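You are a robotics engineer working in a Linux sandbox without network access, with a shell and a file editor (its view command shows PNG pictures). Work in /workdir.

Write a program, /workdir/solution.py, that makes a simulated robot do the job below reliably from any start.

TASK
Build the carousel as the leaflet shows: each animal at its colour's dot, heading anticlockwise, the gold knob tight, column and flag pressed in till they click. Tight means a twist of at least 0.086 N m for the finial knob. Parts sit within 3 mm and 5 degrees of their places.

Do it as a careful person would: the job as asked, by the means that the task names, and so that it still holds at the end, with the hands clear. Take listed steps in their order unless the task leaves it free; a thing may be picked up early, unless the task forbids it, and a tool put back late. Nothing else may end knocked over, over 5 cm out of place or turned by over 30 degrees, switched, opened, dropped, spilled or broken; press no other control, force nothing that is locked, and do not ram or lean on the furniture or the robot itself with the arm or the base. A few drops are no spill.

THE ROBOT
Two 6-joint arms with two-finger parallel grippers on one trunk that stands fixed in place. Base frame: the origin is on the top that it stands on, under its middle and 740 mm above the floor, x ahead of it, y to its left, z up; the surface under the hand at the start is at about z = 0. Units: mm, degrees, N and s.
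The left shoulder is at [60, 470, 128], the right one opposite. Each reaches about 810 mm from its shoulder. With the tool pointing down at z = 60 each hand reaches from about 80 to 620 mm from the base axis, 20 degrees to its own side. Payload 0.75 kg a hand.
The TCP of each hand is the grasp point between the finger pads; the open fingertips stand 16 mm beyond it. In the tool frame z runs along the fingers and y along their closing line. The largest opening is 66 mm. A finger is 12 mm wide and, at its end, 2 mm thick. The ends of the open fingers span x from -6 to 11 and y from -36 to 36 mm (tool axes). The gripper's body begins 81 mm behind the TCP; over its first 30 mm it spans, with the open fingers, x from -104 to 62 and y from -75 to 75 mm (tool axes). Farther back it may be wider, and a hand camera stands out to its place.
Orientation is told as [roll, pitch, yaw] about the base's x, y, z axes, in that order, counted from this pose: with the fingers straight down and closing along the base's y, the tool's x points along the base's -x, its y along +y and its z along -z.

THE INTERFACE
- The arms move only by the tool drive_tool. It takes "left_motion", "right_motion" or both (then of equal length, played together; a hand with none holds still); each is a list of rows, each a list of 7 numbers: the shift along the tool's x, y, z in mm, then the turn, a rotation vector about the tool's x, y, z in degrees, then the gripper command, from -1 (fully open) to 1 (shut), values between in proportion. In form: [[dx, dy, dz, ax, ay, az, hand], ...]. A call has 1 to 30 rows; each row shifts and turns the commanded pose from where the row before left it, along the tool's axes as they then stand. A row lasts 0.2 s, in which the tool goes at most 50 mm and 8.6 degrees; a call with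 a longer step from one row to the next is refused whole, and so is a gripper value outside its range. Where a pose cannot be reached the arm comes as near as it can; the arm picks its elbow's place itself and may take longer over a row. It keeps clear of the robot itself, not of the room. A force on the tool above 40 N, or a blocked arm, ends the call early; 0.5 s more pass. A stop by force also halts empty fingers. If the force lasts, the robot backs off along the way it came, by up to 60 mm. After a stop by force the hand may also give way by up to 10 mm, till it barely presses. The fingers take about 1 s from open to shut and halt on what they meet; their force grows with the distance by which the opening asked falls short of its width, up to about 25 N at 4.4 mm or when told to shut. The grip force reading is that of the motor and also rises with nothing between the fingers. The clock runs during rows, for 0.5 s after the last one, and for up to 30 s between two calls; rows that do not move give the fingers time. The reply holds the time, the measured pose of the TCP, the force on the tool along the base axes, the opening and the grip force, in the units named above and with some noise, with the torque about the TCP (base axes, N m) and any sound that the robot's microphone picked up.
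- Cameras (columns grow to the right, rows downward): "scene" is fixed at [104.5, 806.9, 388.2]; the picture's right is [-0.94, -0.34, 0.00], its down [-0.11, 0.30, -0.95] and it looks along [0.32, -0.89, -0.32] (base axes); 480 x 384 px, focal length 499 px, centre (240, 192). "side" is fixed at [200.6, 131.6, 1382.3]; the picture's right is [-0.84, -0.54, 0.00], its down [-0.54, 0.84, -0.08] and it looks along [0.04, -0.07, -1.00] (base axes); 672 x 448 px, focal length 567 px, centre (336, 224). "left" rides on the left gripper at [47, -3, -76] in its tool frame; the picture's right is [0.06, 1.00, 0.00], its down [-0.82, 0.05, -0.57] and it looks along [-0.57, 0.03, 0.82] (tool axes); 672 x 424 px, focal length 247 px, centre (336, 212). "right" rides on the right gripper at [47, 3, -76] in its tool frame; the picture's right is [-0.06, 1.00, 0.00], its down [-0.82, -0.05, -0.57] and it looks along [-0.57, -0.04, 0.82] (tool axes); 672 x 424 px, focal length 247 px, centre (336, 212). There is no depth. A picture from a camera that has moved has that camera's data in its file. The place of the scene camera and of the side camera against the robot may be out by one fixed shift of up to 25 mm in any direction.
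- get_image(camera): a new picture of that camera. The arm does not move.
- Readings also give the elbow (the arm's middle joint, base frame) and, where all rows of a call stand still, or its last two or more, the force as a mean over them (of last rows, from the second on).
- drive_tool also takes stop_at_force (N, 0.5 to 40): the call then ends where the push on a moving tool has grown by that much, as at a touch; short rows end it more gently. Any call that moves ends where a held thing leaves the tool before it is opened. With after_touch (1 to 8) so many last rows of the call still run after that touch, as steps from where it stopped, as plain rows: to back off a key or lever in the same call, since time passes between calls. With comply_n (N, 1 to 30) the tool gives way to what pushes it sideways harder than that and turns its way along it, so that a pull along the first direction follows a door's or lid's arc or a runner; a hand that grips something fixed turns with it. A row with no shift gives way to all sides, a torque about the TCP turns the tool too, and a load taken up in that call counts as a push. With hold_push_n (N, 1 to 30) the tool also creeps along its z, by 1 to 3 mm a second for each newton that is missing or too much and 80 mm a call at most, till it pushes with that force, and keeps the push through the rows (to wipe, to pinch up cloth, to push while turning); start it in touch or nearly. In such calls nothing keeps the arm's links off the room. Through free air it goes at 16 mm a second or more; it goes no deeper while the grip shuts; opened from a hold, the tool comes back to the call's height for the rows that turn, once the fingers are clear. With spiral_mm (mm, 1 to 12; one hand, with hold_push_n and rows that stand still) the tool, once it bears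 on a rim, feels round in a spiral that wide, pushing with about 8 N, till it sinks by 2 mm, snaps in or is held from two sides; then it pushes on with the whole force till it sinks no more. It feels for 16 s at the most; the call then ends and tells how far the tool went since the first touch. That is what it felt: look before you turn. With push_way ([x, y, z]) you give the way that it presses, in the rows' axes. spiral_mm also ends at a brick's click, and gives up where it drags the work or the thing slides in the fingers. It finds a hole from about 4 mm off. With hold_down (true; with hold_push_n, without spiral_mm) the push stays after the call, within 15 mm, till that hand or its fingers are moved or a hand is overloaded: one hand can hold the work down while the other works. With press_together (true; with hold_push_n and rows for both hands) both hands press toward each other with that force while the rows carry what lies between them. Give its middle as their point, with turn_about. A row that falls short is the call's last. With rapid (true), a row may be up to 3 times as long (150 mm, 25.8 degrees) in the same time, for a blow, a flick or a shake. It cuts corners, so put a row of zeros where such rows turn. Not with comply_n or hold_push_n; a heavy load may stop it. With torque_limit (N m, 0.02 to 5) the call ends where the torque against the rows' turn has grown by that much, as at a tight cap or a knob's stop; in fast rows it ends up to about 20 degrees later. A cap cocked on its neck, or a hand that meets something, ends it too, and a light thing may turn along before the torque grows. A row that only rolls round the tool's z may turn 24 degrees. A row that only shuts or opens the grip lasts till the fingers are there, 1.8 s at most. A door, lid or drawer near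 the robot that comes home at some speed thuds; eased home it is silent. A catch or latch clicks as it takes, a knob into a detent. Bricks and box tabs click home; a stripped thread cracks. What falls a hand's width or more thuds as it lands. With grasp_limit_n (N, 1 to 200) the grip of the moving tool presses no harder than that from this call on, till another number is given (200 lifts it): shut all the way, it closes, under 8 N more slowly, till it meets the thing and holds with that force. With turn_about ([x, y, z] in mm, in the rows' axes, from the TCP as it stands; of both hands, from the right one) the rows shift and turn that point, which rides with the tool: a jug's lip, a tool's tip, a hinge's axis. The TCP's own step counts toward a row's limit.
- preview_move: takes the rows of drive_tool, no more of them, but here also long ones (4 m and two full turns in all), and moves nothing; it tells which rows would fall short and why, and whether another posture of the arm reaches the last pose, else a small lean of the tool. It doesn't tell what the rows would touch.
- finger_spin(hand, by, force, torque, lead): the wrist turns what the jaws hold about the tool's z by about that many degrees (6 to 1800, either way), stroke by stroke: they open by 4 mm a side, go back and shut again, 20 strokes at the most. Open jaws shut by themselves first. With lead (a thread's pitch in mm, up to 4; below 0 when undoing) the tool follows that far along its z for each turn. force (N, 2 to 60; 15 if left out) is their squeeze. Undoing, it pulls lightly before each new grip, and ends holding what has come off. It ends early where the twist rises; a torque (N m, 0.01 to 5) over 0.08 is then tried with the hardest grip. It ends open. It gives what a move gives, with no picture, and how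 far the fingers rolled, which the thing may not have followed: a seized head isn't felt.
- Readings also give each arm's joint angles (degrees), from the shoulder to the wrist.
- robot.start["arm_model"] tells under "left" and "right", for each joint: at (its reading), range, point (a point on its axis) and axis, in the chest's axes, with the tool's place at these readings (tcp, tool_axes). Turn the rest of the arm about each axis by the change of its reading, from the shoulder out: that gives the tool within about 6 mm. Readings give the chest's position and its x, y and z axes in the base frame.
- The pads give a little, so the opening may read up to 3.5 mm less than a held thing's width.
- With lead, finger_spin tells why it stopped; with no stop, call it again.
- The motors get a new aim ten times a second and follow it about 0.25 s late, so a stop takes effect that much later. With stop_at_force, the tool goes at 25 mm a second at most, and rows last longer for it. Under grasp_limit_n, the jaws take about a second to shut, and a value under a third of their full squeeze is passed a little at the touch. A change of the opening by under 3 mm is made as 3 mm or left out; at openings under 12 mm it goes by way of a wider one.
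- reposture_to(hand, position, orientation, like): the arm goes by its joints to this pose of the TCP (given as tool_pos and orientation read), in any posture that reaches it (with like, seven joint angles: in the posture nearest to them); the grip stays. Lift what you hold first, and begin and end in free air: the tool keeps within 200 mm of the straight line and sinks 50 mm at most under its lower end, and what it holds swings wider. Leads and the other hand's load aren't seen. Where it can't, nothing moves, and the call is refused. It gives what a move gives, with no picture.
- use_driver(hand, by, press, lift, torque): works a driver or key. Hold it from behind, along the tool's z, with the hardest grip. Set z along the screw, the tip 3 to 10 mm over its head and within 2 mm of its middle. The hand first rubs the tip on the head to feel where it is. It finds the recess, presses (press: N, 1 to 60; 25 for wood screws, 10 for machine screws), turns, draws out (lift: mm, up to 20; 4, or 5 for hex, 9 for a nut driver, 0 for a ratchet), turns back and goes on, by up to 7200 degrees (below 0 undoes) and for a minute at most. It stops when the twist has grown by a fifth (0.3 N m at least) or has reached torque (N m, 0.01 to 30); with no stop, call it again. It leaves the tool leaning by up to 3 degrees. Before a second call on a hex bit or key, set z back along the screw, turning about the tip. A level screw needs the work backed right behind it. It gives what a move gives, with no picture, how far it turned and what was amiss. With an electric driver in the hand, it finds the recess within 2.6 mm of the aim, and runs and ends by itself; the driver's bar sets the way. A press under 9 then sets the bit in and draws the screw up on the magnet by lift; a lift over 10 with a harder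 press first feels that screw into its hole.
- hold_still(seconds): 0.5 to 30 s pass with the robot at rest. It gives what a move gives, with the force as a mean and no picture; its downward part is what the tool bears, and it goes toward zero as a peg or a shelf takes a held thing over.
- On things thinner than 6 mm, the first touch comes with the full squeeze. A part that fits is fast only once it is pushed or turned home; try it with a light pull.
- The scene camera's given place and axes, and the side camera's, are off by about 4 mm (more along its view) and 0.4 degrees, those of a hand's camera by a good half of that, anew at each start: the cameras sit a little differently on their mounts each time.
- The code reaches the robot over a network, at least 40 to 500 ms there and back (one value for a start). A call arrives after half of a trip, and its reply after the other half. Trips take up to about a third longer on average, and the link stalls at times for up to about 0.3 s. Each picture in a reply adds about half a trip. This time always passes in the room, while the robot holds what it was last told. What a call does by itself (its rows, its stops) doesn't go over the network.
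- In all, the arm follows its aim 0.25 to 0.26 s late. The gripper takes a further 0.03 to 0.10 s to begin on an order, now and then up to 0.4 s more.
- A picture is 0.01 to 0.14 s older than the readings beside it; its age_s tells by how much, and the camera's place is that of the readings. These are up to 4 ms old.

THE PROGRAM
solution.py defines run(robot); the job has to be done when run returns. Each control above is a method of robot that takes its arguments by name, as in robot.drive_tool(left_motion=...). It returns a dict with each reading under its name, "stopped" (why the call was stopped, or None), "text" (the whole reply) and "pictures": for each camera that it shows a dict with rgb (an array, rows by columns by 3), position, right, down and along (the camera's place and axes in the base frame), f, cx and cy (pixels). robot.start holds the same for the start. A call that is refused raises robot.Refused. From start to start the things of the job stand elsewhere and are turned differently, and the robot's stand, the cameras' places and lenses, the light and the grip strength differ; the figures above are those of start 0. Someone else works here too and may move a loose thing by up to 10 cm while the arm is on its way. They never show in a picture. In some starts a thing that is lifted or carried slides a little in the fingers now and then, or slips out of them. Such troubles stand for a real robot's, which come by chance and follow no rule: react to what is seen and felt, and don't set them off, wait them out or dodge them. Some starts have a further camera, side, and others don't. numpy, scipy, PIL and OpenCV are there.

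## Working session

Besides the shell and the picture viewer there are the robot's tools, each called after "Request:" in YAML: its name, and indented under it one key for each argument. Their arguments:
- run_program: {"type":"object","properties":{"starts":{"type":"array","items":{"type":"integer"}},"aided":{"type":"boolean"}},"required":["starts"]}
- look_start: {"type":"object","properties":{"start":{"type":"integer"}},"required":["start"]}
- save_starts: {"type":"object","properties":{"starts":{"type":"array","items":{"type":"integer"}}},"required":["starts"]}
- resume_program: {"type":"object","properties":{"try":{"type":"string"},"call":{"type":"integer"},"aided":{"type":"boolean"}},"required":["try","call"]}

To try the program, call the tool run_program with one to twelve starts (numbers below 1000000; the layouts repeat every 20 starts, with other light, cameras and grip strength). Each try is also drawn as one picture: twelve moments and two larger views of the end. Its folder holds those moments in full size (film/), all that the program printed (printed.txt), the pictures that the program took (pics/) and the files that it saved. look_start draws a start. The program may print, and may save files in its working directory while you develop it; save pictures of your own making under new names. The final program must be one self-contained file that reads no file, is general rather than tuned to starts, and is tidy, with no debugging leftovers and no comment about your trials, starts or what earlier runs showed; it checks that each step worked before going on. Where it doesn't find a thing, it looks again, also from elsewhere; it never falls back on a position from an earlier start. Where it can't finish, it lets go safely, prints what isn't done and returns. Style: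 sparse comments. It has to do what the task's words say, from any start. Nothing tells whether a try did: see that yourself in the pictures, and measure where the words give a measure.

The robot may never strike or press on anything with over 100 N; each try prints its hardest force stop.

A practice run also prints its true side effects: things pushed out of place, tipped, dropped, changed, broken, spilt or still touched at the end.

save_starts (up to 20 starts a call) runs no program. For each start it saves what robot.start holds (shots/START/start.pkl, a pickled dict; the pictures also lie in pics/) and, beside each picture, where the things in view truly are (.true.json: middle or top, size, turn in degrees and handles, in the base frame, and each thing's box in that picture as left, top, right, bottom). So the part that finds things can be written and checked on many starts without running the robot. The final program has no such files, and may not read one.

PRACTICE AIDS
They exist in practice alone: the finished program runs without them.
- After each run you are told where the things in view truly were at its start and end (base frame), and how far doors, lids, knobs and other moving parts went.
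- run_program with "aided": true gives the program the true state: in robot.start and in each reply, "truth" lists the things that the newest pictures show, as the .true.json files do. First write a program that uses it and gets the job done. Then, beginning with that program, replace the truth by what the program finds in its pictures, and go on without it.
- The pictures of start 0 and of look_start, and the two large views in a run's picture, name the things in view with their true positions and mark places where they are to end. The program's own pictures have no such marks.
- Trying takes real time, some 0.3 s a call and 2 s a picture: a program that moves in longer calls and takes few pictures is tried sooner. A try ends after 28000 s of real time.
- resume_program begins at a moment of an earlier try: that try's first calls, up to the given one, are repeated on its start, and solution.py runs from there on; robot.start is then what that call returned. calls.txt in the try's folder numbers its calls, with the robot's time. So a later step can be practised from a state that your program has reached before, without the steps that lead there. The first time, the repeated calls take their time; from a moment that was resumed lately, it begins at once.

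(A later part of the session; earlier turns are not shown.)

```bash
cd /workdir/dev; cat geom.py kin.py kit.py
```

```text
import functools
import itertools

import cv2
import numpy as np
from scipy.sparse.csgraph import dijkstra
from scipy.spatial import ConvexHull, cKDTree
from scipy.spatial.transform import Rotation

UP = np.array([0.0, 0.0, 1.0])
DOWN_POSE = np.diag([-1.0, 1.0, -1.0])


# ---------------------------------------------------------------- poses

def rot(vec):
    return cv2.Rodrigues(np.asarray(vec, float))[0]


def rotvec(R):
    return Rotation.from_matrix(R).as_rotvec()


def rz(deg):
    return rot(UP * np.radians(deg))


def pose(p=(0, 0, 0), R=None):
    T = np.eye(4)
    T[:3, 3] = p
    if R is not None:
        T[:3, :3] = R
    return T


def inv(T):
    return pose(-T[:3, :3].T @ T[:3, 3], T[:3, :3].T)


def apply(T, X):
    return np.asarray(X, float) @ T[:3, :3].T + T[:3, 3]


def nudge(T, d):
    """T shifted by d[:3] and turned about its own origin by d[3:], in the outer axes."""
    return pose(T[:3, 3] + d[:3], rot(d[3:]) @ T[:3, :3])


def between(A, B):
    """The nudge that takes A to B."""
    return np.r_[B[:3, 3] - A[:3, 3], rotvec(B[:3, :3] @ A[:3, :3].T)]


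def blend(A, B, share):
    return nudge(A, between(A, B) * share)


def above(T, by):
    return pose(UP * by) @ T


def behind(T, by):
    return T @ pose(-UP * by)


def leaning(p, heading, lean):
    """A tool pose whose camera faces the heading, with the fingers swung that way by the lean."""
    return pose(p, rz(heading) @ rot([0, -np.radians(lean), 0]) @ DOWN_POSE)


def yaw_of(T):
    return np.degrees(np.arctan2(T[1, 0] - T[0, 1], T[0, 0] + T[1, 1]))


def tilt_of(T):
    return np.degrees(np.arccos(np.clip(T[2, 2], -1, 1)))


def wrap(deg, period=360.0):
    return (deg + period / 2) % period - period / 2


def polar(r, deg):
    a = np.radians(deg)
    return np.stack([r * np.cos(a), r * np.sin(a)], -1)


def unit(v):
    return v / np.maximum(np.linalg.norm(v, axis=-1, keepdims=True), 1e-9)


def norm(v):
    return float(np.linalg.norm(v))


def apart(A, B, mm, deg):
    """How far two poses differ, in steps of that shift or that turn."""
    d = between(A, B)
    return max(norm(d[:3]) / mm, np.degrees(norm(d[3:])) / deg)


def spread(mm, deg):
    """The covariance of a nudge with these standard deviations."""
    return np.diag(np.r_[np.broadcast_to(mm, 3), np.radians(np.broadcast_to(deg, 3))] ** 2)


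# ---------------------------------------------------------------- solids

def slab(o, D, lo, hi):
    with np.errstate(divide='ignore', invalid='ignore'):
        a, b = (lo - o) / D, (hi - o) / D
    return np.minimum(a, b), np.maximum(a, b)


class Cone:
    """A frustum along z, perhaps with painted sectors: (count, first middle, width, paint)."""

    def __init__(self, r0, r1, z0, z1, paint, at=(0, 0), sectors=None):
        self.r0, self.r1, self.z0, self.z1 = r0, r1, z0, z1
        self.paint, self.sectors = paint, sectors
        self.at = np.array([at[0], at[1], 0.0])
        self.slope = (r1 - r0) / (z1 - z0)
        self.middle = self.at + UP * (z0 + z1) / 2
        self.size = np.hypot(max(r0, r1), (z1 - z0) / 2)

    def hit(self, o, D):
        o = o - self.at
        ta, tb = slab(o[2], D[:, 2], self.z0, self.z1)
        r, dr = self.r0 + self.slope * (o[2] - self.z0), self.slope * D[:, 2]
        a = D[:, 0] ** 2 + D[:, 1] ** 2 - dr ** 2
        b = D[:, :2] @ o[:2] - r * dr
        c = o[:2] @ o[:2] - r * r
        with np.errstate(divide='ignore', invalid='ignore'):
            t = (-b - np.sqrt(b * b - a * c)) / a
            t = np.where(a * ta * ta + 2 * b * ta + c <= 0, ta, t)
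            return np.where((t >= ta) & (t <= tb) & (t > 0), t, np.inf)

    def paint_at(self, X):
        if not self.sectors:
            return self.paint
        count, first, width, paint = self.sectors
        off = wrap(np.degrees(np.arctan2(X[:, 1], X[:, 0])) - first, 360 / count)
        return np.where(abs(off) < width / 2, paint, self.paint)

    def points(self):
        n = int(np.hypot(self.z1 - self.z0, self.r1 - self.r0) / 4) + 2
        rings = zip(np.linspace(self.r0, self.r1, n), np.linspace(self.z0, self.z1, n))
        return self.at + [[*polar(r, a), z] for r, z in rings for a in np.arange(0, 360, 360 / max(6, int(1.5 * r)))]

    def curves(self, o, step):
        out = []
        for r, z in [(self.r0, self.z0), (self.r1, self.z1)][int(self.z1 - self.z0 < 0.3):]:
            a = np.linspace(0, 360, max(12, int(6.3 * r / step)), endpoint=False)
            out.append((np.c_[polar(r, a), z + 0 * a], np.c_[polar(1, a + 90), 0 * a]))
        n = int(np.hypot(self.z1 - self.z0, self.r1 - self.r0) / step + 0.5)
        if n:
            z = self.z0 + (np.arange(n) + 0.5) / n * (self.z1 - self.z0)
            r = self.r0 + self.slope * (z - self.z0)
            o = o - self.at
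            c = (self.r0 + self.slope * (o[2] - self.z0)) / max(norm(o[:2]), 1e-6)
            sides = []
            if abs(c) < 1:
                sides = list(np.degrees(np.arctan2(o[1], o[0]) + np.arccos(c) * np.array([1, -1])))
            if self.sectors:
                count, first, width, _ = self.sectors
                sides += [first + k * 360 / count + s * width / 2 for k in range(count) for s in (1, -1)]
            for a in sides:
                out.append((np.c_[polar(r, a), z], np.tile(unit(np.r_[polar(self.slope, a), 1]), (n, 1))))
        return np.vstack([x for x, _ in out]) + self.at, np.vstack([t for _, t in out])


class Plate:
    """A polygon (further loops are holes) drawn out from lo to hi; axes names its u, v and depth."""
    FINE = 4

    def __init__(self, loops, lo, hi, paint, axes='xyz'):
        self.loops = [np.array(loop, float).reshape(-1, 2) for loop in loops]
        self.paint = paint
        self.M = np.eye(3)[['xyz'.index(a) for a in axes]]
        self.lo = np.r_[self.loops[0].min(0), lo]
        self.hi = np.r_[self.loops[0].max(0), hi]
        self.middle = (self.lo + self.hi) / 2 @ self.M
        self.size = norm(self.hi - self.lo) / 2
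        w, h = ((self.hi - self.lo)[:2] * self.FINE + 2).astype(int)
        self.mask = np.zeros((h, w), np.uint8)
        cv2.fillPoly(self.mask, [np.rint((p - self.lo[:2]) * self.FINE).astype(np.int32) for p in self.loops], 1)

    def hit(self, o, D):
        o, D = self.M @ o, D @ self.M.T
        ta, tb = slab(o, D, self.lo, self.hi)
        ta, tb = ta.max(1), tb.min(1)
        out = np.full(len(D), np.inf)
        k = np.flatnonzero((ta <= tb) & (ta > 0))
        t = ta[k, None] + (tb - ta)[k, None] * np.linspace(0, 1, 12)
        uv = np.rint((o[:2] - self.lo[:2] + t[..., None] * D[k, None, :2]) * self.FINE).astype(int)
        out[k] = np.where(self.mask[uv[..., 1], uv[..., 0]], t, np.inf).min(1)
        return out

    def paint_at(self, X):
        return self.paint

    def points(self):
        loop = self.loops[0]
        rim = np.vstack([np.linspace(a, b, int(norm(b - a) / 4) + 2)[1:] for a, b in zip(loop, np.roll(loop, -1, 0))])
        inner = np.argwhere(self.mask[::28, ::28])[:, ::-1] * 28 / self.FINE + self.lo[:2]
        depths = np.linspace(self.lo[2], self.hi[2], int((self.hi[2] - self.lo[2]) / 6) + 2)
        return np.array([[*p, w] for p in np.vstack([rim, inner]) for w in depths]) @ self.M

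    def curves(self, o, step):
        X, T = [], []
        o, depth = self.M @ o, self.hi[2] - self.lo[2]
        for loop in self.loops:
            side = np.roll(loop, -1, 0) - loop
            length = np.linalg.norm(side, axis=1)
            ends = np.cumsum(length)
            s = np.linspace(0, ends[-1], max(12, int(ends[-1] / step)), endpoint=False) + step / 3
            k = np.searchsorted(ends, s % ends[-1])
            along = s % ends[-1] - (ends - length)[k]
            way = unit(side)
            sharp = (way * np.roll(way, 1, 0)).sum(1) < 0.7
            keep = ~(sharp[k] & (along < 1) | np.roll(sharp, -1)[k] & (length[k] - along < 1))
            P = (loop[k] + way[k] * along[:, None])[keep]
            for w in [self.lo[2], self.hi[2]][int(depth < 0.3):]:
                X.append(np.c_[P, np.full(len(P), w)])
                T.append(np.c_[way[k][keep], np.zeros(len(P))])
            facing = side[:, 0] * (o[1] - loop[:, 1]) > side[:, 1] * (o[0] - loop[:, 0])
            n = int(depth / step)
            for corner in loop[facing != np.roll(facing, 1)] if n else []:
                X.append(np.c_[np.tile(corner, (n, 1)), self.lo[2] + (np.arange(n) + 0.5) / n * depth])
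                T.append(np.tile(UP, (n, 1)))
        return np.vstack(X) @ self.M, np.vstack(T) @ self.M


def rect(x0, x1, y0, y1):
    return np.array([[x0, y0], [x1, y0], [x1, y1], [x0, y1]], float)


def block(x0, x1, y0, y1, z0, z1, paint):
    return Plate([rect(x0, x1, y0, y1)], z0, z1, paint)


def oval(u, v, a, b=None):
    return polar(1.003, np.linspace(0, 360, 32, endpoint=False)) * [a, b or a] + [u, v]


def bar(u0, v0, u1, v1, r):
    half = np.degrees(np.arctan2(v1 - v0, u1 - u0)) + np.linspace(-90, 90, 9)
    return np.vstack([polar(r, half) + [u1, v1], polar(r, half + 180) + [u0, v0]])
from geom import *


# ---------------------------------------------------------------- arms

class Chain:
    """An arm's geometry. Joints: azimuth, shoulder, elbow, forearm roll, wrist pitch, wrist roll (radians)."""
    LOW = np.radians([-170, -85, 14, -150, 15, -166])
    HIGH = np.radians([170, 78, 140, 150, 121, 166])

    def __init__(self, model, chest):
        point = np.array(model['point'], float) + chest
        self.shoulder = point[1]
        self.upper = norm(point[3] - point[1])
        self.fore = norm(point[5] - point[3])
        self.hand = norm(np.array(model['tcp']) + chest - point[5])

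    def joints(self, T):
        """The joint angles for a tool pose; beyond reach the elbow's angle comes out as zero."""
        d = T[:3, 3] - self.hand * T[:3, 2] - self.shoulder
        far = min(norm(d), self.upper + self.fore)
        azimuth = np.arctan2(d[1], d[0])
        elbow = np.arccos(np.clip((far ** 2 - self.upper ** 2 - self.fore ** 2) / (2 * self.upper * self.fore), -1, 1))
        shoulder = np.arctan2(norm(d[:2]), d[2]) - np.arctan2(self.fore * np.sin(elbow),
                                                              self.upper + self.fore * np.cos(elbow))
        W = (rot(UP * azimuth) @ rot([0, shoulder + elbow, 0])).T @ T[:3, :3]
        return np.array([azimuth, shoulder, elbow, np.arctan2(W[1, 2], W[0, 2]),
                         np.arccos(np.clip(W[2, 2], -1, 1)), np.arctan2(W[2, 1], -W[2, 0])])

    def frames(self, q):
        """A point on each joint's axis, the axes and the tool's pose."""
        R, p, points, axes = np.eye(3), self.shoulder, [], []
        for angle, k, length in zip(q, (2, 1, 1, 2, 1, 2), (0, self.upper, self.fore, 0, 0, self.hand)):
            points.append(p)
            axes.append(R[:, k])
            R = R @ rot(np.eye(3)[k] * angle)
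            p = p + length * R[:, 2]
        return np.array(points), np.array(axes), pose(p, R)

    def tool(self, q):
        return self.frames(q)[2]

    def room(self, q):
        """Degrees left to the nearest joint limit."""
        return np.degrees(min((q - self.LOW).min(), (self.HIGH - q).min()))
from kin import *


# ---------------------------------------------------------------- the kit

ANY, BLACK, HOLE, WOOD, RED, WHITE, YELLOW, GOLD, BLUE, PALE, GREEN, MOSS, ORANGE, HAND, BAND = range(15)
VAGUE = (BAND,)
SHADES = np.log(12 + np.array([
    (185, 165, 138), (35, 32, 30), (85, 55, 30), (220, 170, 105), (150, 30, 28), (205, 192, 172), (200, 150, 22),
    (165, 118, 38), (45, 82, 132), (110, 130, 145), (95, 155, 108), (45, 85, 52), (195, 88, 30), (30, 27, 24),
    (170, 90, 50)], float))


def contrast(a, b):
    """Weights on log RGB that tell paint b from paint a, mostly by hue, and the step to expect."""
    step = SHADES[b] - SHADES[a]
    grey = step.mean(-1, keepdims=True)
    dark = np.isin(a, (BLACK, HOLE, MOSS, HAND)) | np.isin(b, (BLACK, HOLE, MOSS, HAND))
    weights = unit(np.where(dark[:, None], grey + 0 * step, step - 0.85 * grey))
    vague = np.isin(a, VAGUE) | np.isin(b, VAGUE)
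    return weights, np.where(vague, 0, (weights * step).sum(-1))


class Grip:
    """A way to hold a part: the tool's pose in the part's frame; final if the part can be mounted so."""

    def __init__(self, T, width, cost, final):
        self.T, self.width, self.cost, self.final = T, width, cost, final


def grips(points, pad, width, best, leans, headings=range(0, 360, 15), final=True):
    """The earlier points and the leans near the best one are preferred."""
    return [Grip(behind(leaning(point, heading, lean), pad), width, 0.5 * i + abs(lean - best) / 20, final)
            for i, point in enumerate(points) for heading in headings for lean in leans]


class Kind:
    """A part's shape; it looks the same after a turn by period (0: round), and much the same after twin."""

    def __init__(self, pieces, period, twin=360, step=15, holder=(), ways=(), depth=0.0, rise=25.0):
        self.pieces, self.period, self.twin, self.step = pieces, period, twin, step
        self.holder, self.grips, self.depth, self.rise = list(holder), ways, depth, rise
        cloud = np.vstack([piece.points() for piece in pieces])
        self.cloud = cloud[np.unique(np.rint(cloud / 3.5), axis=0, return_index=True)[1]]
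        self.middle = UP * cloud[:, 2].max() / 2
        self.hull = cloud[ConvexHull(cloud).vertices]

    def resting(self, R):
        """That attitude, on the ground and with the part's middle over the origin."""
        return pose(-np.r_[(R @ self.middle)[:2], (self.hull @ R[2]).min()], R)

    def upright(self):
        return [pose(R=rz(yaw)) for yaw in np.arange(0, min(self.period, self.twin) or 1, self.step)]


DECK = 40.0
TRAY_FLOOR = 4.0
DOTS = ORANGE, GREEN, BLACK, BLUE


def plinth():
    rim, square, long, wide, hole, dot = 89.4, 11.3, 18.3, 7.2, 5.3, 7.9
    pieces = [Cone(90, 90, 0, DECK - 0.15, BAND), Cone(rim, rim, DECK - 0.15, DECK, WOOD),
              block(-square, square, -square, square, DECK, DECK + 0.05, HOLE)]
    for k, paint in enumerate(DOTS):
        pieces += [Cone(dot, dot, DECK + 0.25, DECK + 0.45, paint, polar(76, 90 * k)),
                   Cone(hole, hole, DECK, DECK + 0.05, HOLE, polar(75, 90 * k + 45)),
                   Plate([rect(55 - wide, 55 + wide, -long, long) @ rz(90 * k)[:2, :2].T], DECK, DECK + 0.05, HOLE)]
    return pieces


def animal(paint, shapes, mark, marks):
    """Heads along x, with the origin under the middle of its tab."""
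    long, wide, thick = 17.4, 6.8, 7.0
    legs = [rect(-18.0, -9.4, 21, 40), rect(4.9, 13.8, 21, 40)]
    pieces = ([block(-long, long, -wide, wide, 0, 20.7, paint)]
              + [Plate([shape], -thick, thick, paint, 'xzy') for shape in legs + shapes]
              + [Plate([shape], -thick - 0.15, thick + 0.15, mark, 'xzy') for shape in marks])
    rails = [block(-17, 17, y, y + 5, 0, 8, BAND) for y in (-12.5, 7.5)]
    ways = [grip for heading, side in ((0, 1), (180, -1)) for lean in range(-40, 56, 5)
            for grip in grips([(-2 - 6 * side * np.sign(lean), 0, 47)], 8, 2 * thick, 30, [lean], [heading])]
    return Kind(pieces, 360, holder=rails, ways=ways, depth=20)


def tiger():
    return animal(ORANGE, [bar(-11.2, 45.2, 7.9, 45.2, 9.0), oval(17.6, 54.3, 10.0, 8.9), oval(13.7, 64.0, 3.0),
                           bar(-17.8, 47.4, -25.3, 54.6, 2.5), bar(-25.1, 53.9, -25.2, 64.0, 2.5)],
                  BLACK, [rect(-13.3, -10.6, 44.0, 52.8) + [7 * k, 0] for k in range(3)])


def elephant():
    return animal(BLUE, [oval(-3.1, 46.5, 18.6, 14.8), oval(14.7, 54.4, 10.9, 10.9), bar(23.2, 52.0, 26.9, 33.8, 3.4)],
                  PALE, [oval(8.8, 52.6, 6.0, 9.1)])


def turtle():
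    spots = [oval(-13.9 + 11 * k, 37.4, 4.4) for k in range(3)] + [oval(-7.9 + 10 * k, 48.3, 4.4) for k in range(2)]
    return animal(GREEN, [oval(-2.9, 28.7, 21.9, 28.4)[:17], oval(23.0, 45.3, 6.8, 5.4),
                          bar(13.3, 31.7, 22.1, 43.2, 3.3)], MOSS, spots)


def tapir():
    return animal(BLACK, [oval(-3.4, 46.7, 19.4, 13.4), oval(16.7, 48.1, 9.5, 7.1), bar(22.5, 47.6, 27.3, 41.2, 2.9),
                          oval(12.5, 59.8, 2.8, 4.3)],
                  WHITE, [oval(-9.3, 48.7, 11.9, 10.1)])


def pole():
    first, wide, step, r = 22.4, 7.0, 15.1, 5.05
    pieces = ([Cone(5, 5, 0, 111, WHITE), Cone(5, 1.2, 111, 118, WHITE)]
              + [Cone(r, r, first + step * k, first + wide + step * k, RED) for k in range(5)])
    ways = grips([(0, 0, 75), (0, 0, 95)], 4, 10, 35, (20, 35, 50))
    return Kind(pieces, 0, holder=[Cone(9, 9, 0, 22, BAND)], ways=ways, depth=20)


def column():
    half, foot, top, body, flange, dowel = 10.9, 17.0, 103.0, 12.9, 15.9, 6.0
    pieces = [block(-half, half, -half, half, 0, foot, WOOD), Cone(flange, flange, foot, 25.0, YELLOW),
              Cone(body, body, 20, 98, YELLOW), Cone(flange, flange, 95.3, top, YELLOW),
              Cone(dowel, dowel, top, 154.7, WOOD)]
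    ways = grips([(0, 0, 99)], 4, 2 * flange, 35, (25, 35, 50))
    return Kind(pieces, 90, step=90, holder=[Cone(19, 19, 0, 16, BAND)], ways=ways, depth=foot)


def canopy():
    a = np.linspace(0, 360, 96, endpoint=False)
    holes = [oval(*polar(75, 45 + 90 * k), 6.2) for k in range(4)]
    stripes = 8, -11.25, 22.5, WHITE
    plate, knee, waist, hub, bore = 8.0, 40.6, 15.1, 16.8, 6.4
    pieces = [Plate([polar(85.6 + 4.0 * abs(np.cos(np.radians(6 * a))), a)] + holes, 0, plate, RED),
              Cone(62.8, knee, plate, waist, RED, sectors=stripes), Cone(knee, 15, waist, 28.9, RED, sectors=stripes),
              Cone(hub, hub, 26, 39.6, RED), Cone(bore, bore, 39.65, 39.75, BLACK)]
    ways = grips([(0, 0, 35)], 11, 2 * hub, 10, (0, 10, 20, 30))
    return Kind(pieces, 90, twin=45, step=5, ways=ways, depth=51.7, rise=12)


def knob():
    base, rim, neck, bore = 14.9, 11.8, 11.0, 3.6
    pieces = [Cone(base, base, 0, rim, GOLD), Cone(base, 13.6, rim, 15.0, GOLD), Cone(neck, neck, 12, 23.6, GOLD),
              Cone(bore, bore, 23.65, 23.75, BLACK)]
    ways = (grips([(0, 0, 8)], 11, 2 * base, -20, (0, 3, 6))
            + grips([(0, 0, 9)], 10, 2 * base, 15, (15, 30), final=False))
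    return Kind(pieces, 0, ways=ways, depth=12.1, rise=10)


def flag():
    collar, stick, half, low = 7.8, 2.5, 1.5, 7.6
    pieces = [Cone(3, 3, 0, low, WOOD), Cone(collar, collar, low, 18.4, BLUE), Cone(stick, stick, 17, 47.2, WOOD),
              Plate([[(2, 30.6), (25.0, 38.0), (2, 45.6)]], -half, half, BLUE, 'xzy')]
    ways = grips([(0, 0, 14)], 10, 2 * collar, 25, (10, 25, 40), range(-90, 91, 15))
    return Kind(pieces, 360, step=24, holder=[Cone(8, 8, 0, 7, BAND)], ways=ways, depth=low, rise=15)


PLINTH = Kind(plinth(), 360, twin=90, step=6)
ANIMALS = {'tiger': tiger(), 'turtle': turtle(), 'tapir': tapir(), 'elephant': elephant()}
COLUMN, POLE, CANOPY, KNOB, FLAG = column(), pole(), canopy(), knob(), flag()
```

```bash
cd /workdir/dev; cat motion.py
```

```text
from world import *


# ---------------------------------------------------------------- hands

WIDEST = 66.0
TALLEST = 175.0
WOBBLE = spread(0.25, 0.08)


class Trouble(Exception):
    """A step didn't go as meant."""


def hand_boxes(opening):
    """Low and high corners of boxes round the gripper in its tool frame; the fingers come first."""
    boxes = []
    for z0, z1, x, inner, outer in ((6, 16, 9, 0, 6), (-6, 6, 13, 0, 11), (-20, -6, 18, 1, 16),
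                                    (-36, -20, 24, 1, 20), (-72, -36, 29, 2, 24)):
        boxes += [(-x, opening / 2 + inner, z0, x, opening / 2 + outer, z1),
                  (-x, -opening / 2 - outer, z0, x, -opening / 2 - inner, z1)]
    boxes += [(-25, -76, -100, 20, 76, -71), (-40, -32, -225, 34, 32, -100),
              (-115, -24, -138, -40, 24, -91), (20, -13, -93, 63, 13, -70)]
    return np.array(boxes, float).reshape(-1, 2, 3)


def box_points(boxes, step):
    points = []
    for lo, hi in boxes:
        ticks = [np.linspace(a, b, int((b - a) / step) + 2) for a, b in zip(lo, hi)]
        grid = np.stack(np.meshgrid(*ticks), -1).reshape(-1, 3)
        points.append(grid[((grid == lo) | (grid == hi)).any(1)])
    return np.vstack(points)


def box_distance(boxes, X):
    X = X[(abs(X - [-25, 0, -105]) < [120, 106, 150]).all(1)]
    d = abs(X[:, None] - boxes.mean(1)) - (boxes[:, 1] - boxes[:, 0]) / 2
    return (np.linalg.norm(np.maximum(d, 0), axis=-1) + np.minimum(d.max(-1), 0)).min(initial=99)


def tool_reading(reply, name):
    turn = Rotation.from_euler('xyz', reply[name + '_orientation'], degrees=True)
    return pose(reply[name + '_tool_pos'], turn.as_matrix() @ DOWN_POSE)


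class Slack:
    """How far each joint rests behind its command: a bias, and friction against its last way."""

    def __init__(self):
        friction = np.radians([0.13, 0.8, 0.42, 0.1, 0.25, 0.2])
        self.x = np.c_[np.zeros(6), friction]
        self.P = np.array([np.diag([0.005 ** 2, (0.4 * f) ** 2]) for f in friction])
        self.noise = (0.001 + 0.12 * friction) ** 2

    def lead(self, way):
        return self.x[:, 0] + way * self.x[:, 1]

    def forget(self, deg):
        self.P[:, 0, 0] += np.radians(deg) ** 2

    def learn(self, way, lag, moved):
        for j in np.flatnonzero(abs(way) > 0.9):
            h = np.array([1, way[j]])
            miss = lag[j] - h @ self.x[j]
            self.P[j] += np.diag([0.5, 0.1]) * self.noise[j]
            if moved[j] * way[j] > 0.001 or miss * way[j] > 0:
                gain = self.P[j] @ h / (h @ self.P[j] @ h + self.noise[j])
                self.x[j] += gain * miss
                self.P[j] -= np.outer(gain, h @ self.P[j])
        self.x[:, 1] = np.clip(self.x[:, 1], 0.0005, 0.04)


class Hand:
    def __init__(self, rig, name):
        start = rig.robot.start
        self.rig, self.name = rig, name
        self.chain = Chain(start['arm_model'][name], np.array(start['chest position']))
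        self.tool = Tool(rig.belief, self.chain)
        self.tool.set(tool_reading(start, name))
        self.frame = Node(rig.belief, WOBBLE, None, self.tool)
        self.mount = inv(self.tool.read) @ picture_pose(start['pictures'][name])
        self.camera = Node(rig.belief, spread(2.5, 0.3), self.mount, self.frame)
        self.slack = Slack()
        self.command, self.jaws, self.held, self.grip = self.tool.read, -1.0, None, None
        self.note(start)

    def note(self, reply):
        self.reads(tool_reading(reply, self.name))
        self.opening = reply[self.name + '_opening']
        self.force = np.array(reply[self.name + '_contact_force'])

    def reads(self, T):
        """What the arm's model misses is drawn afresh as the arm moves."""
        keep = 0.98 * np.exp(-apart(self.tool.read, T, 60, 15))
        self.frame.local = blend(np.eye(4), self.frame.local, keep)
        self.rig.belief.loosen(self.frame, WOBBLE * (1 - keep ** 2), keep)
        self.tool.set(T)

    @property
    def T(self):
        return self.frame.T

    @property
    def q(self):
        return self.chain.joints(self.tool.read)

    @staticmethod
    @functools.lru_cache(20)
    def boxes(opening):
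        return [block(*box.T.ravel(), HAND) for box in hand_boxes(opening)]

    def joints_for(self, T):
        return self.chain.joints(self.tool.reading_for(T @ inv(self.frame.local)))

    def room(self, T):
        """Degrees to spare in the joints with the tool at T."""
        rough = self.chain.room(self.chain.joints(T))
        return self.chain.room(self.joints_for(T)) if rough > -16 else rough

    def drive(self, commands, rest=0, **options):
        """Plays commanded poses, one a row where they are close enough; False if it was cut short."""
        poses, last = [], self.command
        for T in commands:
            n = int(np.ceil(max(apart(last, T, 45, 8), 1)))
            poses += [blend(last, T, (i + 1) / n) for i in range(n)]
            last = T
        poses += [last] * rest
        for i in range(0, len(poses), 30):
            steps = [inv(A) @ B for A, B in zip([self.command] + poses[i:], poses[i:i + 30])]
            rows = [[float(v) for v in (*D[:3, 3], *np.degrees(rotvec(D[:3, :3])), self.jaws)] for D in steps]
            reply = self.rig.call('drive_tool', **{self.name + '_motion': rows}, **options)
            self.command = poses[i:i + 30][-1]
            cut = reply['stopped'] or 'out of reach' in reply['text']
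            if cut:
                self.lose_command()
            self.check_load()
            if cut:
                return False
        return True

    def check_load(self):
        if self.held and ('left the tool' in self.rig.text or self.opening < 3):
            part, self.held = self.held, None
            part.put(part.T, part.play)
            part.found = False
            raise Trouble(f'the {part.name} slipped out')

    def lose_command(self):
        self.command = self.chain.tool(self.q + self.slack.lead(0))
        self.slack.forget(0.6)

    def follow(self, path, rest=1, free=True, **options):
        """Goes through joint poses, with each joint's command leading by its friction."""
        trail, way, commands = [self.q], np.zeros(6), []
        for q in path:
            way = np.clip(way + (q - trail[-1]) / np.radians([0.03, 0.05, 0.05, 0.08, 0.08, 0.15]), -1, 1)
            commands.append(self.chain.tool(q + self.slack.lead(way)))
            trail.append(q)
        done = self.drive(commands, rest, **options)
        if done and free:
            self.slack.learn(way, self.chain.joints(self.command) - self.q, self.q - trail[0])
        return done

    def line(self, T, step=12.0, **options):
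        start = self.T
        n = int(np.ceil(max(apart(start, T, step, 5), 1)))
        return self.follow([self.joints_for(blend(start, T, (i + 1) / n)) for i in range(n)], **options)

    def miss(self, T, point=(0, 0, 0)):
        return apply(T, point) - apply(self.T, point)

    def settle(self, T, point=(0, 0, 0), within=0.5, height=1.5, tries=5):
        """Brings the tool to T till that point of its frame is close enough to its place."""
        for _ in range(tries):
            miss = self.miss(T, point)
            if norm(miss[:2]) < within and abs(miss[2]) < height and norm(between(self.T, T)[3:]) < 0.012:
                return True
            if not self.line(T):
                return False
        return norm(self.miss(T, point)) < 2 * (within + height)

    def open(self, width):
        self.jaws = float(np.clip(1 - 2 * width / WIDEST, -1, 1))
        self.drive([], 1, grasp_limit_n=200)

    def shut(self, force=200):
        self.jaws = 1.0
        self.drive([], 1, grasp_limit_n=force)

    def travel(self, T, opening=None, margin=10.0):
        """Goes to T round whatever is in the way; False where no way is found or it is cut short."""
        route = Space(self).route(self.q, self.joints_for(T), max(opening or 0, self.opening), margin)
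        if route is None:
            return False
        if opening is not None:
            self.jaws = float(np.clip(1 - 2 * opening / WIDEST, -1, 1))
        path = []
        for a, b in zip(route, route[1:]):
            n = int(np.ceil(1.4 * strides(self.chain, a, b, 34 if self.held else 42, 7.5))) + 1
            s = (np.arange(n) + 1) / n
            path += [a + (b - a) * share for share in s * s * (3 - 2 * s)]
        return self.follow(path, rest=2)


def strides(chain, a, b, mm, deg):
    way = [chain.tool(a + (b - a) * s) for s in np.linspace(0, 1, 4)]
    return sum(apart(A, B, mm, deg) for A, B in zip(way, way[1:]))


def post(at, radius, height):
    return np.array([[*(polar(radius, a) + at), z] for a in range(0, 360, 20) for z in range(0, height, 20)])


class Space:
    """What a hand has to keep clear of."""
    CORNERS = np.array(list(itertools.product((0, 1), repeat=3)))

    def __init__(self, hand, skip=(), alone=False):
        self.hand, rig = hand, hand.rig
        things = [t for t in rig.things if t.found and t is not hand.held and t not in skip]
        self.points = np.vstack([apply(t.T, t.kind.cloud) for t in things] + [rig.fixtures])
        other = rig.other(hand)
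        away = UP * 2000 * alone
        joints = other.chain.frames(other.q)[0] + away
        self.partner = apply(other.T, box_points(hand_boxes(other.opening), 25)) + away
        self.partner_links = np.linspace(joints[2], joints[3], 10)
        self.tree = cKDTree(np.vstack([self.points, self.partner]))

    def gap(self, T, opening, load=None):
        """The least distance from the arm, with the tool at T, and from its load to anything else."""
        boxes, into, chain = hand_boxes(opening), inv(T), self.hand.chain
        corners = apply(T, boxes[:, self.CORNERS, range(3)].reshape(-1, 3))
        joints = chain.frames(chain.joints(T))[0]
        links = np.vstack([np.linspace(joints[2], joints[3], 10), np.linspace(joints[1], joints[2], 8)[5:]])
        gaps = [box_distance(boxes, apply(into, self.points)),
                corners[:, 2].min() - self.hand.rig.floor + 6,
                (self.hand.rig.back + 0.55 * corners[:, 2] - corners[:, 0]).min() * 0.85,
                box_distance(boxes, apply(into, self.partner)) - 14,
                np.linalg.norm(corners[:, None] - self.partner_links, axis=-1).min() - 60,
                self.tree.query(links, distance_upper_bound=90)[0].min() - 45,
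                np.linalg.norm(links[:, None] - self.partner_links, axis=-1).min() - 105]
        if load is not None:
            X = apply(T, load)
            gaps += [self.tree.query(X, distance_upper_bound=30)[0].min() - 1.5, X[:, 2].min() - TRAY_FLOOR]
        return min(gaps + [30])

    def route(self, start, goal, opening, margin):
        """Joint poses from start to goal between which the way is clear, from a growing roadmap."""
        hand, chain, rng = self.hand, self.hand.chain, self.hand.rig.rng
        load = apply(hand.held.local, hand.held.kind.cloud[::3]) if hand.held else None

        def gap(q):
            return self.gap(hand.tool.model(chain.tool(q))[0], opening, load)

        ends = [(chain.tool(q)[:3, 3], min(gap(q), margin) - 1.5) for q in (start, goal)]

        def free(q):
            p = chain.tool(q)[:3, 3]
            return gap(q) >= min([margin + 6] + [g + 0.12 * norm(p - e) for e, g in ends])

        def clear(a, b):
            shares = np.linspace(0, 1, int(strides(chain, a, b, 12, 6)) + 3)[1:-1]
            return all(free(a + (b - a) * s) for s in rng.permutation(shares))

        def moved(q, by):
            T = chain.tool(q)
            for lean in (0, 10, 20, 30):
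                swing = rot(np.radians(lean) * np.r_[np.sin(q[0]), -np.cos(q[0]), 0])
                there = chain.joints(pose(T[:3, 3] + by, swing @ T[:3, :3]))
                if chain.room(there) > 0:
                    return there

        nodes, known = [start, goal], {}
        for wave in range(9):
            marks = np.array([np.r_[chain.tool(q)[:3, 3], 200 * q[3:]] for q in nodes])
            cost = np.linalg.norm(marks[:, None] - marks, axis=-1) + 60
            while True:
                for (i, j), good in known.items():
                    cost[i, j] = cost[j, i] = cost[i, j] if good else 0
                before, way = dijkstra(cost, indices=1, return_predecessors=True)[1], [0]
                if before[0] < 0:
                    break
                while way[-1] != 1:
                    way.append(before[way[-1]])
                for leg in zip(way, way[1:]):
                    known[leg] = leg in known or clear(nodes[leg[0]], nodes[leg[1]])
                    if not known[leg]:
                        break
                else:
                    return [nodes[i] for i in way]
            fresh = [moved(start + (goal - start) * rng.uniform(0.2, 0.8), rng.normal(size=3) * 50 + UP * 90)]
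            for q in (start, goal):
                back = -chain.tool(q)[:3, 2] * rng.uniform(20, 120)
                fresh += [moved(q, UP * (45, 100, 160, 20)[wave % 4] + rng.normal(size=3) * 4 * wave),
                          moved(q, back + rng.normal(size=3) * 10 * wave + UP * 20)]
            nodes += [q for q in fresh if q is not None and free(q)]


class Rig:
    """The robot, and what it believes about itself and the things."""

    def __init__(self, robot):
        self.robot, self.belief, self.rng = robot, Belief(), np.random.default_rng(0)
        self.left, self.right = Hand(self, 'left'), Hand(self, 'right')
        self.hands = self.left, self.right
        self.fixtures = np.vstack([post((0, 0), 55, 500)] + [post(h.chain.shoulder[:2], 70, 150) for h in self.hands])
        self.things, self.text, self.clicks, self.votes = [], '', 0, np.zeros(4)
        self.back, self.floor, self.lens = 415.0, TALLEST, {}
        self.plinth = self.stock = None

    def other(self, hand):
        return self.right if hand is self.left else self.left

    def call(self, control, **arguments):
        try:
            reply = getattr(self.robot, control)(**arguments)
        except self.robot.Refused as refusal:
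            raise Trouble(f'{control} was refused: {refusal}')
        self.text = reply['text']
        self.clicks += sum('click' in line for line in self.text.splitlines() if line.startswith('heard'))
        for hand in self.hands:
            if hand.name + '_tool_pos' in reply:
                hand.note(reply)
        return reply

    def view(self, hand):
        picture = self.call('get_image', camera=hand.name)['pictures'][hand.name]
        hand.reads(picture_pose(picture) @ inv(hand.mount))
        self.lens[hand.name] = View(picture, hand.camera)
        return self.lens[hand.name]

    def screens(self, thing, but=None):
        """Whatever may hide a thing or stand behind it."""
        return ([(t.pieces, t.T) for t in self.things if t.found and t is not thing]
                + [(hand.boxes(round(hand.opening)), hand.T) for hand in self.hands if hand is not but])
```

```bash
cd /workdir/dev; cat world.py sight.py
```

```text
from kit import *


# ---------------------------------------------------------------- estimate

def skew(v):
    return np.array([[0, -v[2], v[1]], [v[2], 0, -v[0]], [-v[1], v[0], 0]])


def twists_at(p, R):
    """Twists, taken at the base's origin, of shifts along and turns about the axes R at p."""
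    return np.block([[R, skew(p) @ R], [np.zeros((3, 3)), R]])


class Belief:
    """One Gaussian over the errors of the arms, the cameras and the things' poses."""

    def __init__(self):
        self.P = np.zeros((0, 0))
        self.nodes = []

    def add(self, node, cov):
        n = len(self.P)
        node.cols = slice(n, n + len(cov))
        self.P = np.pad(self.P, (0, len(cov)))
        self.nodes.append(node)
        self.loosen(node, cov)

    def loosen(self, node, cov, keep=1.0):
        self.P[node.cols] *= keep
        self.P[:, node.cols] *= keep
        self.P[node.cols, node.cols] += cov

    def step(self, dx):
        for node in self.nodes:
            node.shift(dx[node.cols])

    def slope(self, thing, other):
        """How the thing, seen from the other, is nudged by each unknown."""
        J = np.zeros((6, len(self.P)))
        thing.add_twists(J, 1)
        if other:
            other.add_twists(J, -1)
        J[:3] -= skew(thing.T[:3, 3]) @ J[3:]
        return J

    def doubt(self, thing, other, loose=()):
        G = self.slope(thing, other)
        return G @ self.P @ G.T + sum(G[:, node.cols] @ node.play @ G[:, node.cols].T for node in loose)

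    def update(self, thing, other, T, info):
        """Takes in that the thing is at T as seen from the other, with that information matrix."""
        start = other.T
        seen, total = inv(start) @ T, np.zeros(len(self.P))
        for _ in range(3):
            turn = np.kron(np.eye(2), other.T[:3, :3] @ start[:3, :3].T)
            G, L = self.slope(thing, other), turn @ info @ turn.T
            K = self.P @ G.T @ np.linalg.solve(np.eye(6) + L @ G @ self.P @ G.T, L)
            dx = K @ (between(thing.T, other.T @ seen) + G @ total) - total
            self.step(dx)
            total += dx
        self.P -= K @ G @ self.P
        self.P = (self.P + self.P.T) / 2


class Node:
    """A frame with an uncertain pose in its parent's frame."""

    def __init__(self, belief, cov, local=None, parent=None):
        self.belief, self.parent = belief, parent
        self.local = np.eye(4) if local is None else local
        belief.add(self, cov)

    @property
    def T(self):
        return self.parent.T @ self.local if self.parent else self.local

    def shift(self, d):
        self.local = nudge(self.local, d)

    def add_twists(self, J, sign):
        if self.parent:
            self.parent.add_twists(J, sign)
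        J[:, self.cols] += sign * twists_at(self.T[:3, 3], self.parent.T[:3, :3] if self.parent else np.eye(3))


class Tool:
    """A hand's true pose: its reading, put right for joint offsets, sag and the arm's seat."""

    def __init__(self, belief, chain):
        self.chain, self.x = chain, np.zeros(14)
        self.read = self.known = None
        belief.add(self, np.diag(np.r_[np.radians([2.5] * 6 + [1.0] * 5), 1.0, 1.0, 1.0] ** 2))

    def model(self, read):
        q = self.chain.joints(read)
        points, axes, _ = self.chain.frames(q)
        lever = np.cross(axes, apply(read, [-10, 0, -120]) - points)[:, 2] / 1000
        gains = np.c_[np.eye(6), np.diag(lever)[:, 1:5], np.eye(6)[1] * np.sin(q[1]) * 0.3]
        bent = self.chain.frames(q + gains @ self.x[:11])
        T = pose(self.x[11:]) @ bent[2] @ inv(self.chain.tool(q)) @ read
        return T, np.c_[np.r_[np.cross(bent[0], bent[1]).T, bent[1].T] @ gains, np.eye(6)[:, :3]]

    def reading_for(self, T):
        read = T
        for _ in range(3):
            read = read @ inv(self.model(read)[0]) @ T
        return read

    def set(self, read):
        self.read, self.known = read, None

    @property
    def T(self):
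        self.known = self.known or self.model(self.read)
        return self.known[0]

    def shift(self, d):
        self.x, self.known = self.x + d, None

    def add_twists(self, J, sign):
        self.known = self.known or self.model(self.read)
        J[:, self.cols] += sign * self.known[1]


class Thing(Node):
    def __init__(self, belief, name, kind):
        super().__init__(belief, spread(1, 1))
        self.name, self.kind, self.pieces = name, kind, kind.pieces + kind.holder
        self.found, self.play = False, spread(1, 1)

    def put(self, T, play, parent=None, pivot=None):
        """Sets the pose anew; play is how it may come to differ, in the parent's axes and about the pivot."""
        self.parent, self.found = parent, True
        self.local = inv(parent.T) @ T if parent else T
        lever = np.eye(6) if pivot is None else twists_at(pivot - self.local[:3, 3], np.eye(3))
        self.play = lever @ play @ lever.T
        self.belief.loosen(self, self.play, 0)

    def stack(self):
        """The thing and those that it sits in."""
        return [self] + (self.parent.stack() if isinstance(self.parent, Thing) else [])

    @property
    def middle(self):
        return apply(self.T, self.kind.middle)


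# ---------------------------------------------------------------- pictures

GAMMA = 2.2


def picture_pose(picture):
    U, _, V = np.linalg.svd(np.c_[picture['right'], picture['down'], picture['along']])
    return pose(picture['position'], U @ V)


class View:
    def __init__(self, picture, node):
        self.rgb = np.asarray(picture['rgb'], np.float32)
        self.light = 255 * (self.rgb / 255) ** GAMMA
        self.soft = cv2.GaussianBlur(np.log(self.rgb + 12), (0, 0), 1.2)
        self.f, self.centre = picture['f'], np.array([picture['cx'], picture['cy']]) - 0.5
        self.corner = np.array(self.rgb.shape[1::-1]) - 1
        self.node, self.covered = node, None

    def project(self, X):
        Y = apply(inv(self.node.T), X)
        return Y[..., :2] / np.maximum(Y[..., 2:], 1) * self.f + self.centre

    def shows(self, uv, border=4):
        return (uv > border).all(-1) & (uv < self.corner - border).all(-1)

    def cover(self, bodies):
        """Marks what these bodies take up of the picture."""
        grid = np.stack(np.meshgrid(*[np.arange(0, n + 4, 4) for n in self.corner]), -1)
        who = cast(bodies, self.node.T[:3, 3], self.rays(grid.reshape(-1, 2)))[2]
        self.covered = (who >= 0).reshape(grid.shape[:2])

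    def free(self, uv):
        cell = np.clip(uv / 4 + 0.5, 0, self.corner // 4).astype(int)
        return self.shows(uv) & ~self.covered[cell[..., 1], cell[..., 0]]

    def rays(self, uv):
        return unit(np.c_[(uv - self.centre) / self.f, np.ones(len(uv))]) @ self.node.T[:3, :3].T

    def slopes(self, X, n, origin):
        """Pixels that the points move along n as their body is nudged about the origin."""
        C = self.node.T
        Y = apply(inv(C), X)
        g = np.c_[n, -(n * Y[:, :2]).sum(1) / Y[:, 2]] * (self.f / Y[:, 2:]) @ C[:3, :3].T
        return np.c_[g, np.cross(X - origin, g)]


class Prospect(View):
    """What a camera would take in from another pose."""

    def __init__(self, view, T):
        self.f, self.centre, self.corner = view.f, view.centre, view.corner
        self.node, self.T = self, T


def sample(image, uv):
    flat = uv.reshape(-1, uv.shape[-2], 2).astype(np.float32)
    out = cv2.remap(image, flat, None, cv2.INTER_LINEAR, borderMode=cv2.BORDER_REPLICATE)
    return out.reshape(uv.shape[:-1] + (3,))


def cast(bodies, eye, D):
    """Depth, paint and number of the body that each ray meets first."""
    depth, paint, who = np.full(len(D), np.inf), np.full(len(D), ANY), np.full(len(D), -1)
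    for i, (pieces, T) in enumerate(bodies):
        o, rays = apply(inv(T), eye), D @ T[:3, :3]
        m = np.array([piece.middle for piece in pieces]) - o
        near = np.maximum(m @ rays.T, 0) ** 2 > ((m * m).sum(1) - [piece.size ** 2 for piece in pieces])[:, None]
        for j in np.flatnonzero(near.any(1)):
            k = np.flatnonzero(near[j])
            t = pieces[j].hit(o, rays[k])
            nearer = t < depth[k]
            k = k[nearer]
            depth[k], who[k] = t[nearer], i
            paint[k] = pieces[j].paint_at(o + rays[k] * depth[k, None])
    return depth, paint, who


class Edges:
    """Points on those colour borders of a body that a view should show."""

    def __init__(self, view, pieces, T, others, side=1.5, gap=3.5, border=4):
        eye = view.node.T[:3, 3]
        o = apply(inv(T), eye)
        curves = [p.curves(o, max(1.0, gap * norm(p.middle - o) / view.f)) for p in pieces if p.paint not in VAGUE]
        X, way = np.vstack([c[0] for c in curves]), np.vstack([c[1] for c in curves])
        uv = view.project(apply(T, X))
        k = view.shows(uv, border)
        X, uv = X[k], uv[k]
        W = apply(T, X)
        n = unit(view.project(apply(T, X + 0.1 * way[k])) - uv)[:, ::-1] * [-1, 1]
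        across = np.array([-side, side, 0, -side - 3, side + 3])
        rays = view.rays((uv[:, None] + across[:, None] * n[:, None]).reshape(-1, 2))
        depth, paint, who = [a.reshape(-1, 5) for a in cast([(pieces, T)] + others, eye, rays)]
        nearer = np.linalg.norm(W - eye, axis=1)[:, None] - depth
        k = (who[:, :2] == 0).any(1) & (nearer[:, 2] < 2.5) & ~((who != 0) & (nearer > 4))[:, :2].any(1)
        k &= ~((paint == HAND) & (who != 0)).any(1)
        self.weights, size = contrast(paint[:, 0], paint[:, 1])
        k &= size > 0.2
        self.X, self.n, self.weights = X[k], n[k], self.weights[k] / size[k, None]

    def __len__(self):
        return len(self.X)

    def strength(self, view, uv, k, side):
        step = sample(view.soft, uv + side * self.n[k]) - sample(view.soft, uv - side * self.n[k])
        return np.clip((step * self.weights[k]).sum(-1), -0.4, 0.7)

    def few(self, count):
        return np.linspace(0, len(self) - 1, min(count, len(self))).astype(int)

    def match(self, view, uv, span):
        """Offsets along the normals to the borders that the picture shows, and where there is one."""
        s = np.arange(-span - 3, span + 3.1, 0.5)
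        line = uv[:, None] + s[:, None] * self.n[:, None]
        along = (self.n[:, ::-1] * [-1, 1])[:, None]
        C = sum(sample(view.light, line + j * along) for j in (-1, 0, 1)) / 3
        level = (np.log(255 * (C / 255) ** (1 / GAMMA) + 12) * self.weights[:, None]).sum(-1)
        step, s = level[:, 9:-3] - level[:, 3:-9], s[6:-6]
        peak = np.pad((step[:, 1:-1] >= step[:, :-2]) & (step[:, 1:-1] > step[:, 2:]), ((0, 0), (1, 1)))
        score = (peak & (step > 0.25)) * np.minimum(step, 0.7) * np.exp(-0.5 * (s / (0.8 * span)) ** 2)
        j, rows = score.argmax(1), np.arange(len(uv))
        window = C[rows[:, None], j[:, None] + np.arange(2, 11)]
        window = window - window[:, :1]
        mix = (window * window[:, -1:]).sum(-1) / np.maximum((window[:, -1:] ** 2).sum(-1), 0.01)
        return s[j] + 2.25 - 0.5 * np.clip(mix, -0.1, 1.1).sum(1), score[rows, j] > 0


class Fit:
    """A body's pose in one view, found from a guess and its covariance."""
    FLOOR = spread(0.12, 0.08)

    def __init__(self, view, pieces, guess, doubt, others, rng, start=None):
        self.T, self.quality, self.count = guess if start is None else start, 0.0, 0
        edges = Edges(view, pieces, self.T, others)
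        self.count = len(edges)
        if self.count < 12:
            return
        prior = np.linalg.inv(doubt)
        if start is None:
            self.grope(view, edges, doubt, rng)
        for i, span in enumerate((6, 5, 4, 3, 2.5, 2, 2)):
            if i in (2, 5) and apart(drawn, self.T, 0.5, 1) > 1 or i == 0:
                edges, drawn = Edges(view, pieces, self.T, others), self.T
            self.count = len(edges)
            if self.count < 12:
                return
            W = apply(self.T, edges.X)
            offset, found = edges.match(view, view.project(W), span)
            J, d = view.slopes(W, edges.n, self.T[:3, 3]), np.zeros(6)
            for scale in (span / 2, span / 4, span / 4):
                w = found / (1 + ((offset - J @ d) / scale) ** 2) ** 2 / (0.3 ** 2 * (2 + self.count / 40))
                info, pull = J.T @ (w[:, None] * J), J.T @ (w * offset)
                d = np.linalg.solve(info + prior, pull + prior @ between(self.T, guess))
            origin, self.T = self.T, nudge(self.T, d)
        self.edges, self.good = edges, found & (abs(offset - J @ d) < 0.9)
        self.quality = self.good.mean()
        self.seen = nudge(origin, np.linalg.solve(info + 0.01 * prior, pull + 0.01 * prior @ d))
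        self.info = np.linalg.solve(np.eye(6) + info @ self.FLOOR, info)
        away = between(guess, self.T)
        self.surprise = np.sqrt(away @ prior @ away)

    def grope(self, view, edges, doubt, rng):
        """Tries random poses within the doubt, ever closer round the best so far."""
        k = edges.few(90)
        root, guess = np.linalg.cholesky(doubt), self.T
        arm = edges.X[k] @ guess[:3, :3].T
        blur = np.sqrt(np.mean((view.slopes(arm + guess[:3, 3], edges.n[k], guess[:3, 3]) @ root) ** 2) * 6)
        best, scale = np.zeros(6), 1.3
        while blur * scale > 1.5:
            z = best + scale * np.r_[np.zeros((1, 6)), rng.normal(size=(int(min(2500, 150 * blur * scale)), 6))]
            d = z @ root.T
            X = guess[:3, 3] + d[:, None, :3] + arm @ Rotation.from_rotvec(d[:, 3:]).as_matrix().transpose(0, 2, 1)
            uv = view.project(X)
            score = (edges.strength(view, uv, k, np.clip(0.4 * blur * scale, 2, 3.5)) * view.shows(uv)).mean(1)
            best, scale = z[np.argmax(score - 0.003 * (z * z).sum(1))], scale * 0.45
        self.T = nudge(guess, root @ best)


def scan(view, pieces, rests, centre, reach, keep):
    """The likeliest poses within reach of a centre, for the given ways to rest."""
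    hits, count = [], int(np.ceil(reach / 60))
    tile = 2 * reach / count
    shifts = np.array([(x, y, 0) for x, y in itertools.product(np.arange(-tile / 2, tile / 2, 3.5), repeat=2)])
    for ij in itertools.product(np.arange(count) - (count - 1) / 2, repeat=2):
        middle = centre + tile * np.r_[ij, 0]
        near = shifts[on_table(middle + shifts) & view.shows(view.project(middle + shifts), -40)]
        for rest in rests if len(near) else []:
            T = pose(middle) @ rest
            edges = Edges(view, pieces, T, [], side=2, gap=5, border=-120)
            if len(edges) < 10:
                continue
            k = edges.few(50)
            uv = view.project(apply(T, edges.X[k]) + near[:, None])
            free = view.free(uv)
            score = (edges.strength(view, uv, k, 2.5) * free).sum(1) / (0.5 * free.sum(1) + 0.5 * len(k) + 6)
            for _ in range(2):
                hits.append((score.max(), pose(near[score.argmax()]) @ T))
                score[np.linalg.norm(near - near[score.argmax()], axis=1) < 25] = -1
    best = []
    for _, T in sorted(hits, key=lambda hit: -hit[0])[:200]:
        if len(best) < keep and all(apart(T, B, 12, 20) > 1 for B in best):
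            best.append(T)
    return best


def on_table(X):
    return (X[..., 0] > 60) & (X[..., 0] < 500) & (abs(X[..., 1]) < 620)
from motion import *


# ---------------------------------------------------------------- looking

STANDING = spread([2.5, 2.5, 0.3], [0.3, 0.3, 2.5])
UNKNOWN = spread([40, 40, 2.0], [0.3, 0.3, 20])
GRIPPED = spread([2.0, 0.5, 2.0], [1.2, 4.0, 1.2])
SEATED = spread([0.3, 0.3, 1.0], [0.5, 0.5, 0.8])


def see(rig, view, thing, least=0.5, start=None):
    """Fits a thing near where it is believed to be and takes that in; None if too little of it would show."""
    belief, camera = rig.belief, view.node
    fit = Fit(view, thing.pieces, thing.T, belief.doubt(thing, camera, thing.stack()), rig.screens(thing), rig.rng, start)
    if fit.count < 25:
        return None
    if fit.quality < least:
        return False
    away = between(thing.T, fit.seen)
    fit.shock = away @ np.linalg.solve(np.eye(6) + fit.info @ belief.doubt(thing, camera), fit.info @ away)
    if fit.shock > 40:
        for node in thing.stack():
            belief.loosen(node, node.play)
    belief.update(thing, camera, fit.seen, fit.info)
    return True


def look(rig, hand, *things):
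    view = rig.view(hand)
    return [see(rig, view, thing) for thing in things]


def spot(rig, view, thing, rests, centre, reach, play=UNKNOWN):
    """Searches a picture for a thing and takes in the best match, if that is good enough."""
    belief, camera, kind, before = rig.belief, view.node, thing.kind, thing.T
    thing.found = False
    view.cover(rig.screens(thing))

    def trial(T, start=None):
        thing.put(T, play)
        ray, pinned = unit(thing.middle - camera.T[:3, 3]), np.zeros((6, 6))
        pinned[:3, :3], pinned[5, 5] = (np.eye(3) - np.outer(ray, ray)) / 3 ** 2, np.radians(0.5 * kind.step) ** -2
        doubt = np.linalg.inv(np.linalg.inv(belief.doubt(thing, camera)) + pinned)
        fit = Fit(view, thing.pieces, T, doubt, rig.screens(thing), rig.rng, start)
        taken = any(norm(apply(fit.T, kind.middle) - t.middle) < 14 for t in rig.things if t.found and t is not thing)
        return fit.quality * fit.count / (fit.count + 8) * (not taken), T, fit

    trials = [trial(T) for T in scan(view, thing.pieces, rests, centre, reach, 5)]
    if trials:
        _, T, fit = max(trials, key=lambda t: t[0])
        turns = [pose(R=rz(yaw)) for yaw in np.arange(kind.twin, kind.period, kind.twin)]
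        trials += [trial(T @ turn, fit.T @ turn) for turn in turns]
        score, T, fit = max(trials, key=lambda t: t[0])
        if score > 0.55 and fit.count >= 25:
            thing.put(T, play)
            belief.update(thing, camera, fit.seen, fit.info)
            thing.play = STANDING
            return True
    thing.put(before, play)
    thing.found = False
    return False


def aim(hand, target, heading, down, far, high=14):
    """The tool pose from which the camera sees the target that many degrees off its axis, away from the fingers."""
    along = (leaning([0, 0, 0], heading, 0) @ hand.mount)[:3, 2]
    T = leaning([0, 0, 0], heading, np.degrees(np.arcsin(-along[2])) - down + high)
    eye = target - far * np.r_[polar(np.cos(np.radians(down)), heading), -np.sin(np.radians(down))]
    return pose(eye - (T @ hand.camera.local)[:3, 3]) @ T


def bearing(hand, point):
    d = point - hand.chain.shoulder
    return np.degrees(np.arctan2(d[1], d[0]))


def park(hand):
    side = np.sign(hand.chain.shoulder[1])
    T = leaning([215, 330 * side, 270], -40 * side, 10)
    if apart(hand.T, T, 30, 15) > 1 and not hand.travel(T, WIDEST if not hand.held else None):
        raise Trouble(f'the {hand.name} arm finds no way out')


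def overlook(hand, point, turn, down, far, high=14):
    """Takes the camera to about that view of a point, or to the nearest that it can."""
    space = Space(hand)
    for swing, lower, farther in sorted(itertools.product((0, -15, 15, -30, 30), (0, -10, 10, -20), (0, 30, 60, 100)),
                                        key=lambda way: abs(way[0]) / 15 + abs(way[1]) / 10 + way[2] / 30):
        T = aim(hand, point, bearing(hand, point) + turn + swing, down + lower, far + farther, high)
        if hand.room(T) > 3 and space.gap(T, WIDEST) > 15 and hand.travel(T, WIDEST, 15):
            return True
    return False


def orient(rig, view, plinth):
    """Turns the plinth's estimate by the quarter turns that the dots' colours call for."""
    spots = apply(plinth.T, [[[*polar(76, 90 * k + side), DECK] for side in (0, -20, 20)] for k in range(4)])
    uv, eye = view.project(spots), view.node.T[:3, 3]
    depth = cast(rig.screens(plinth), eye, unit(spots - eye).reshape(-1, 3))[0].reshape(4, 3)
    shown = (view.shows(uv) & (depth > np.linalg.norm(spots - eye, axis=-1))).all(1)
    shades = sample(view.soft, uv)
    steps, due = shades[:, 0] - shades[:, 1:].mean(1), SHADES[list(DOTS)] - SHADES[WOOD]
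    rig.votes += [np.linalg.norm(steps - np.roll(due, k, 0), axis=1) @ shown for k in range(4)]
    turns = int(rig.votes.argmin())
    plinth.local, rig.votes = plinth.local @ pose(R=rz(90 * turns)), np.roll(rig.votes, -turns)
```

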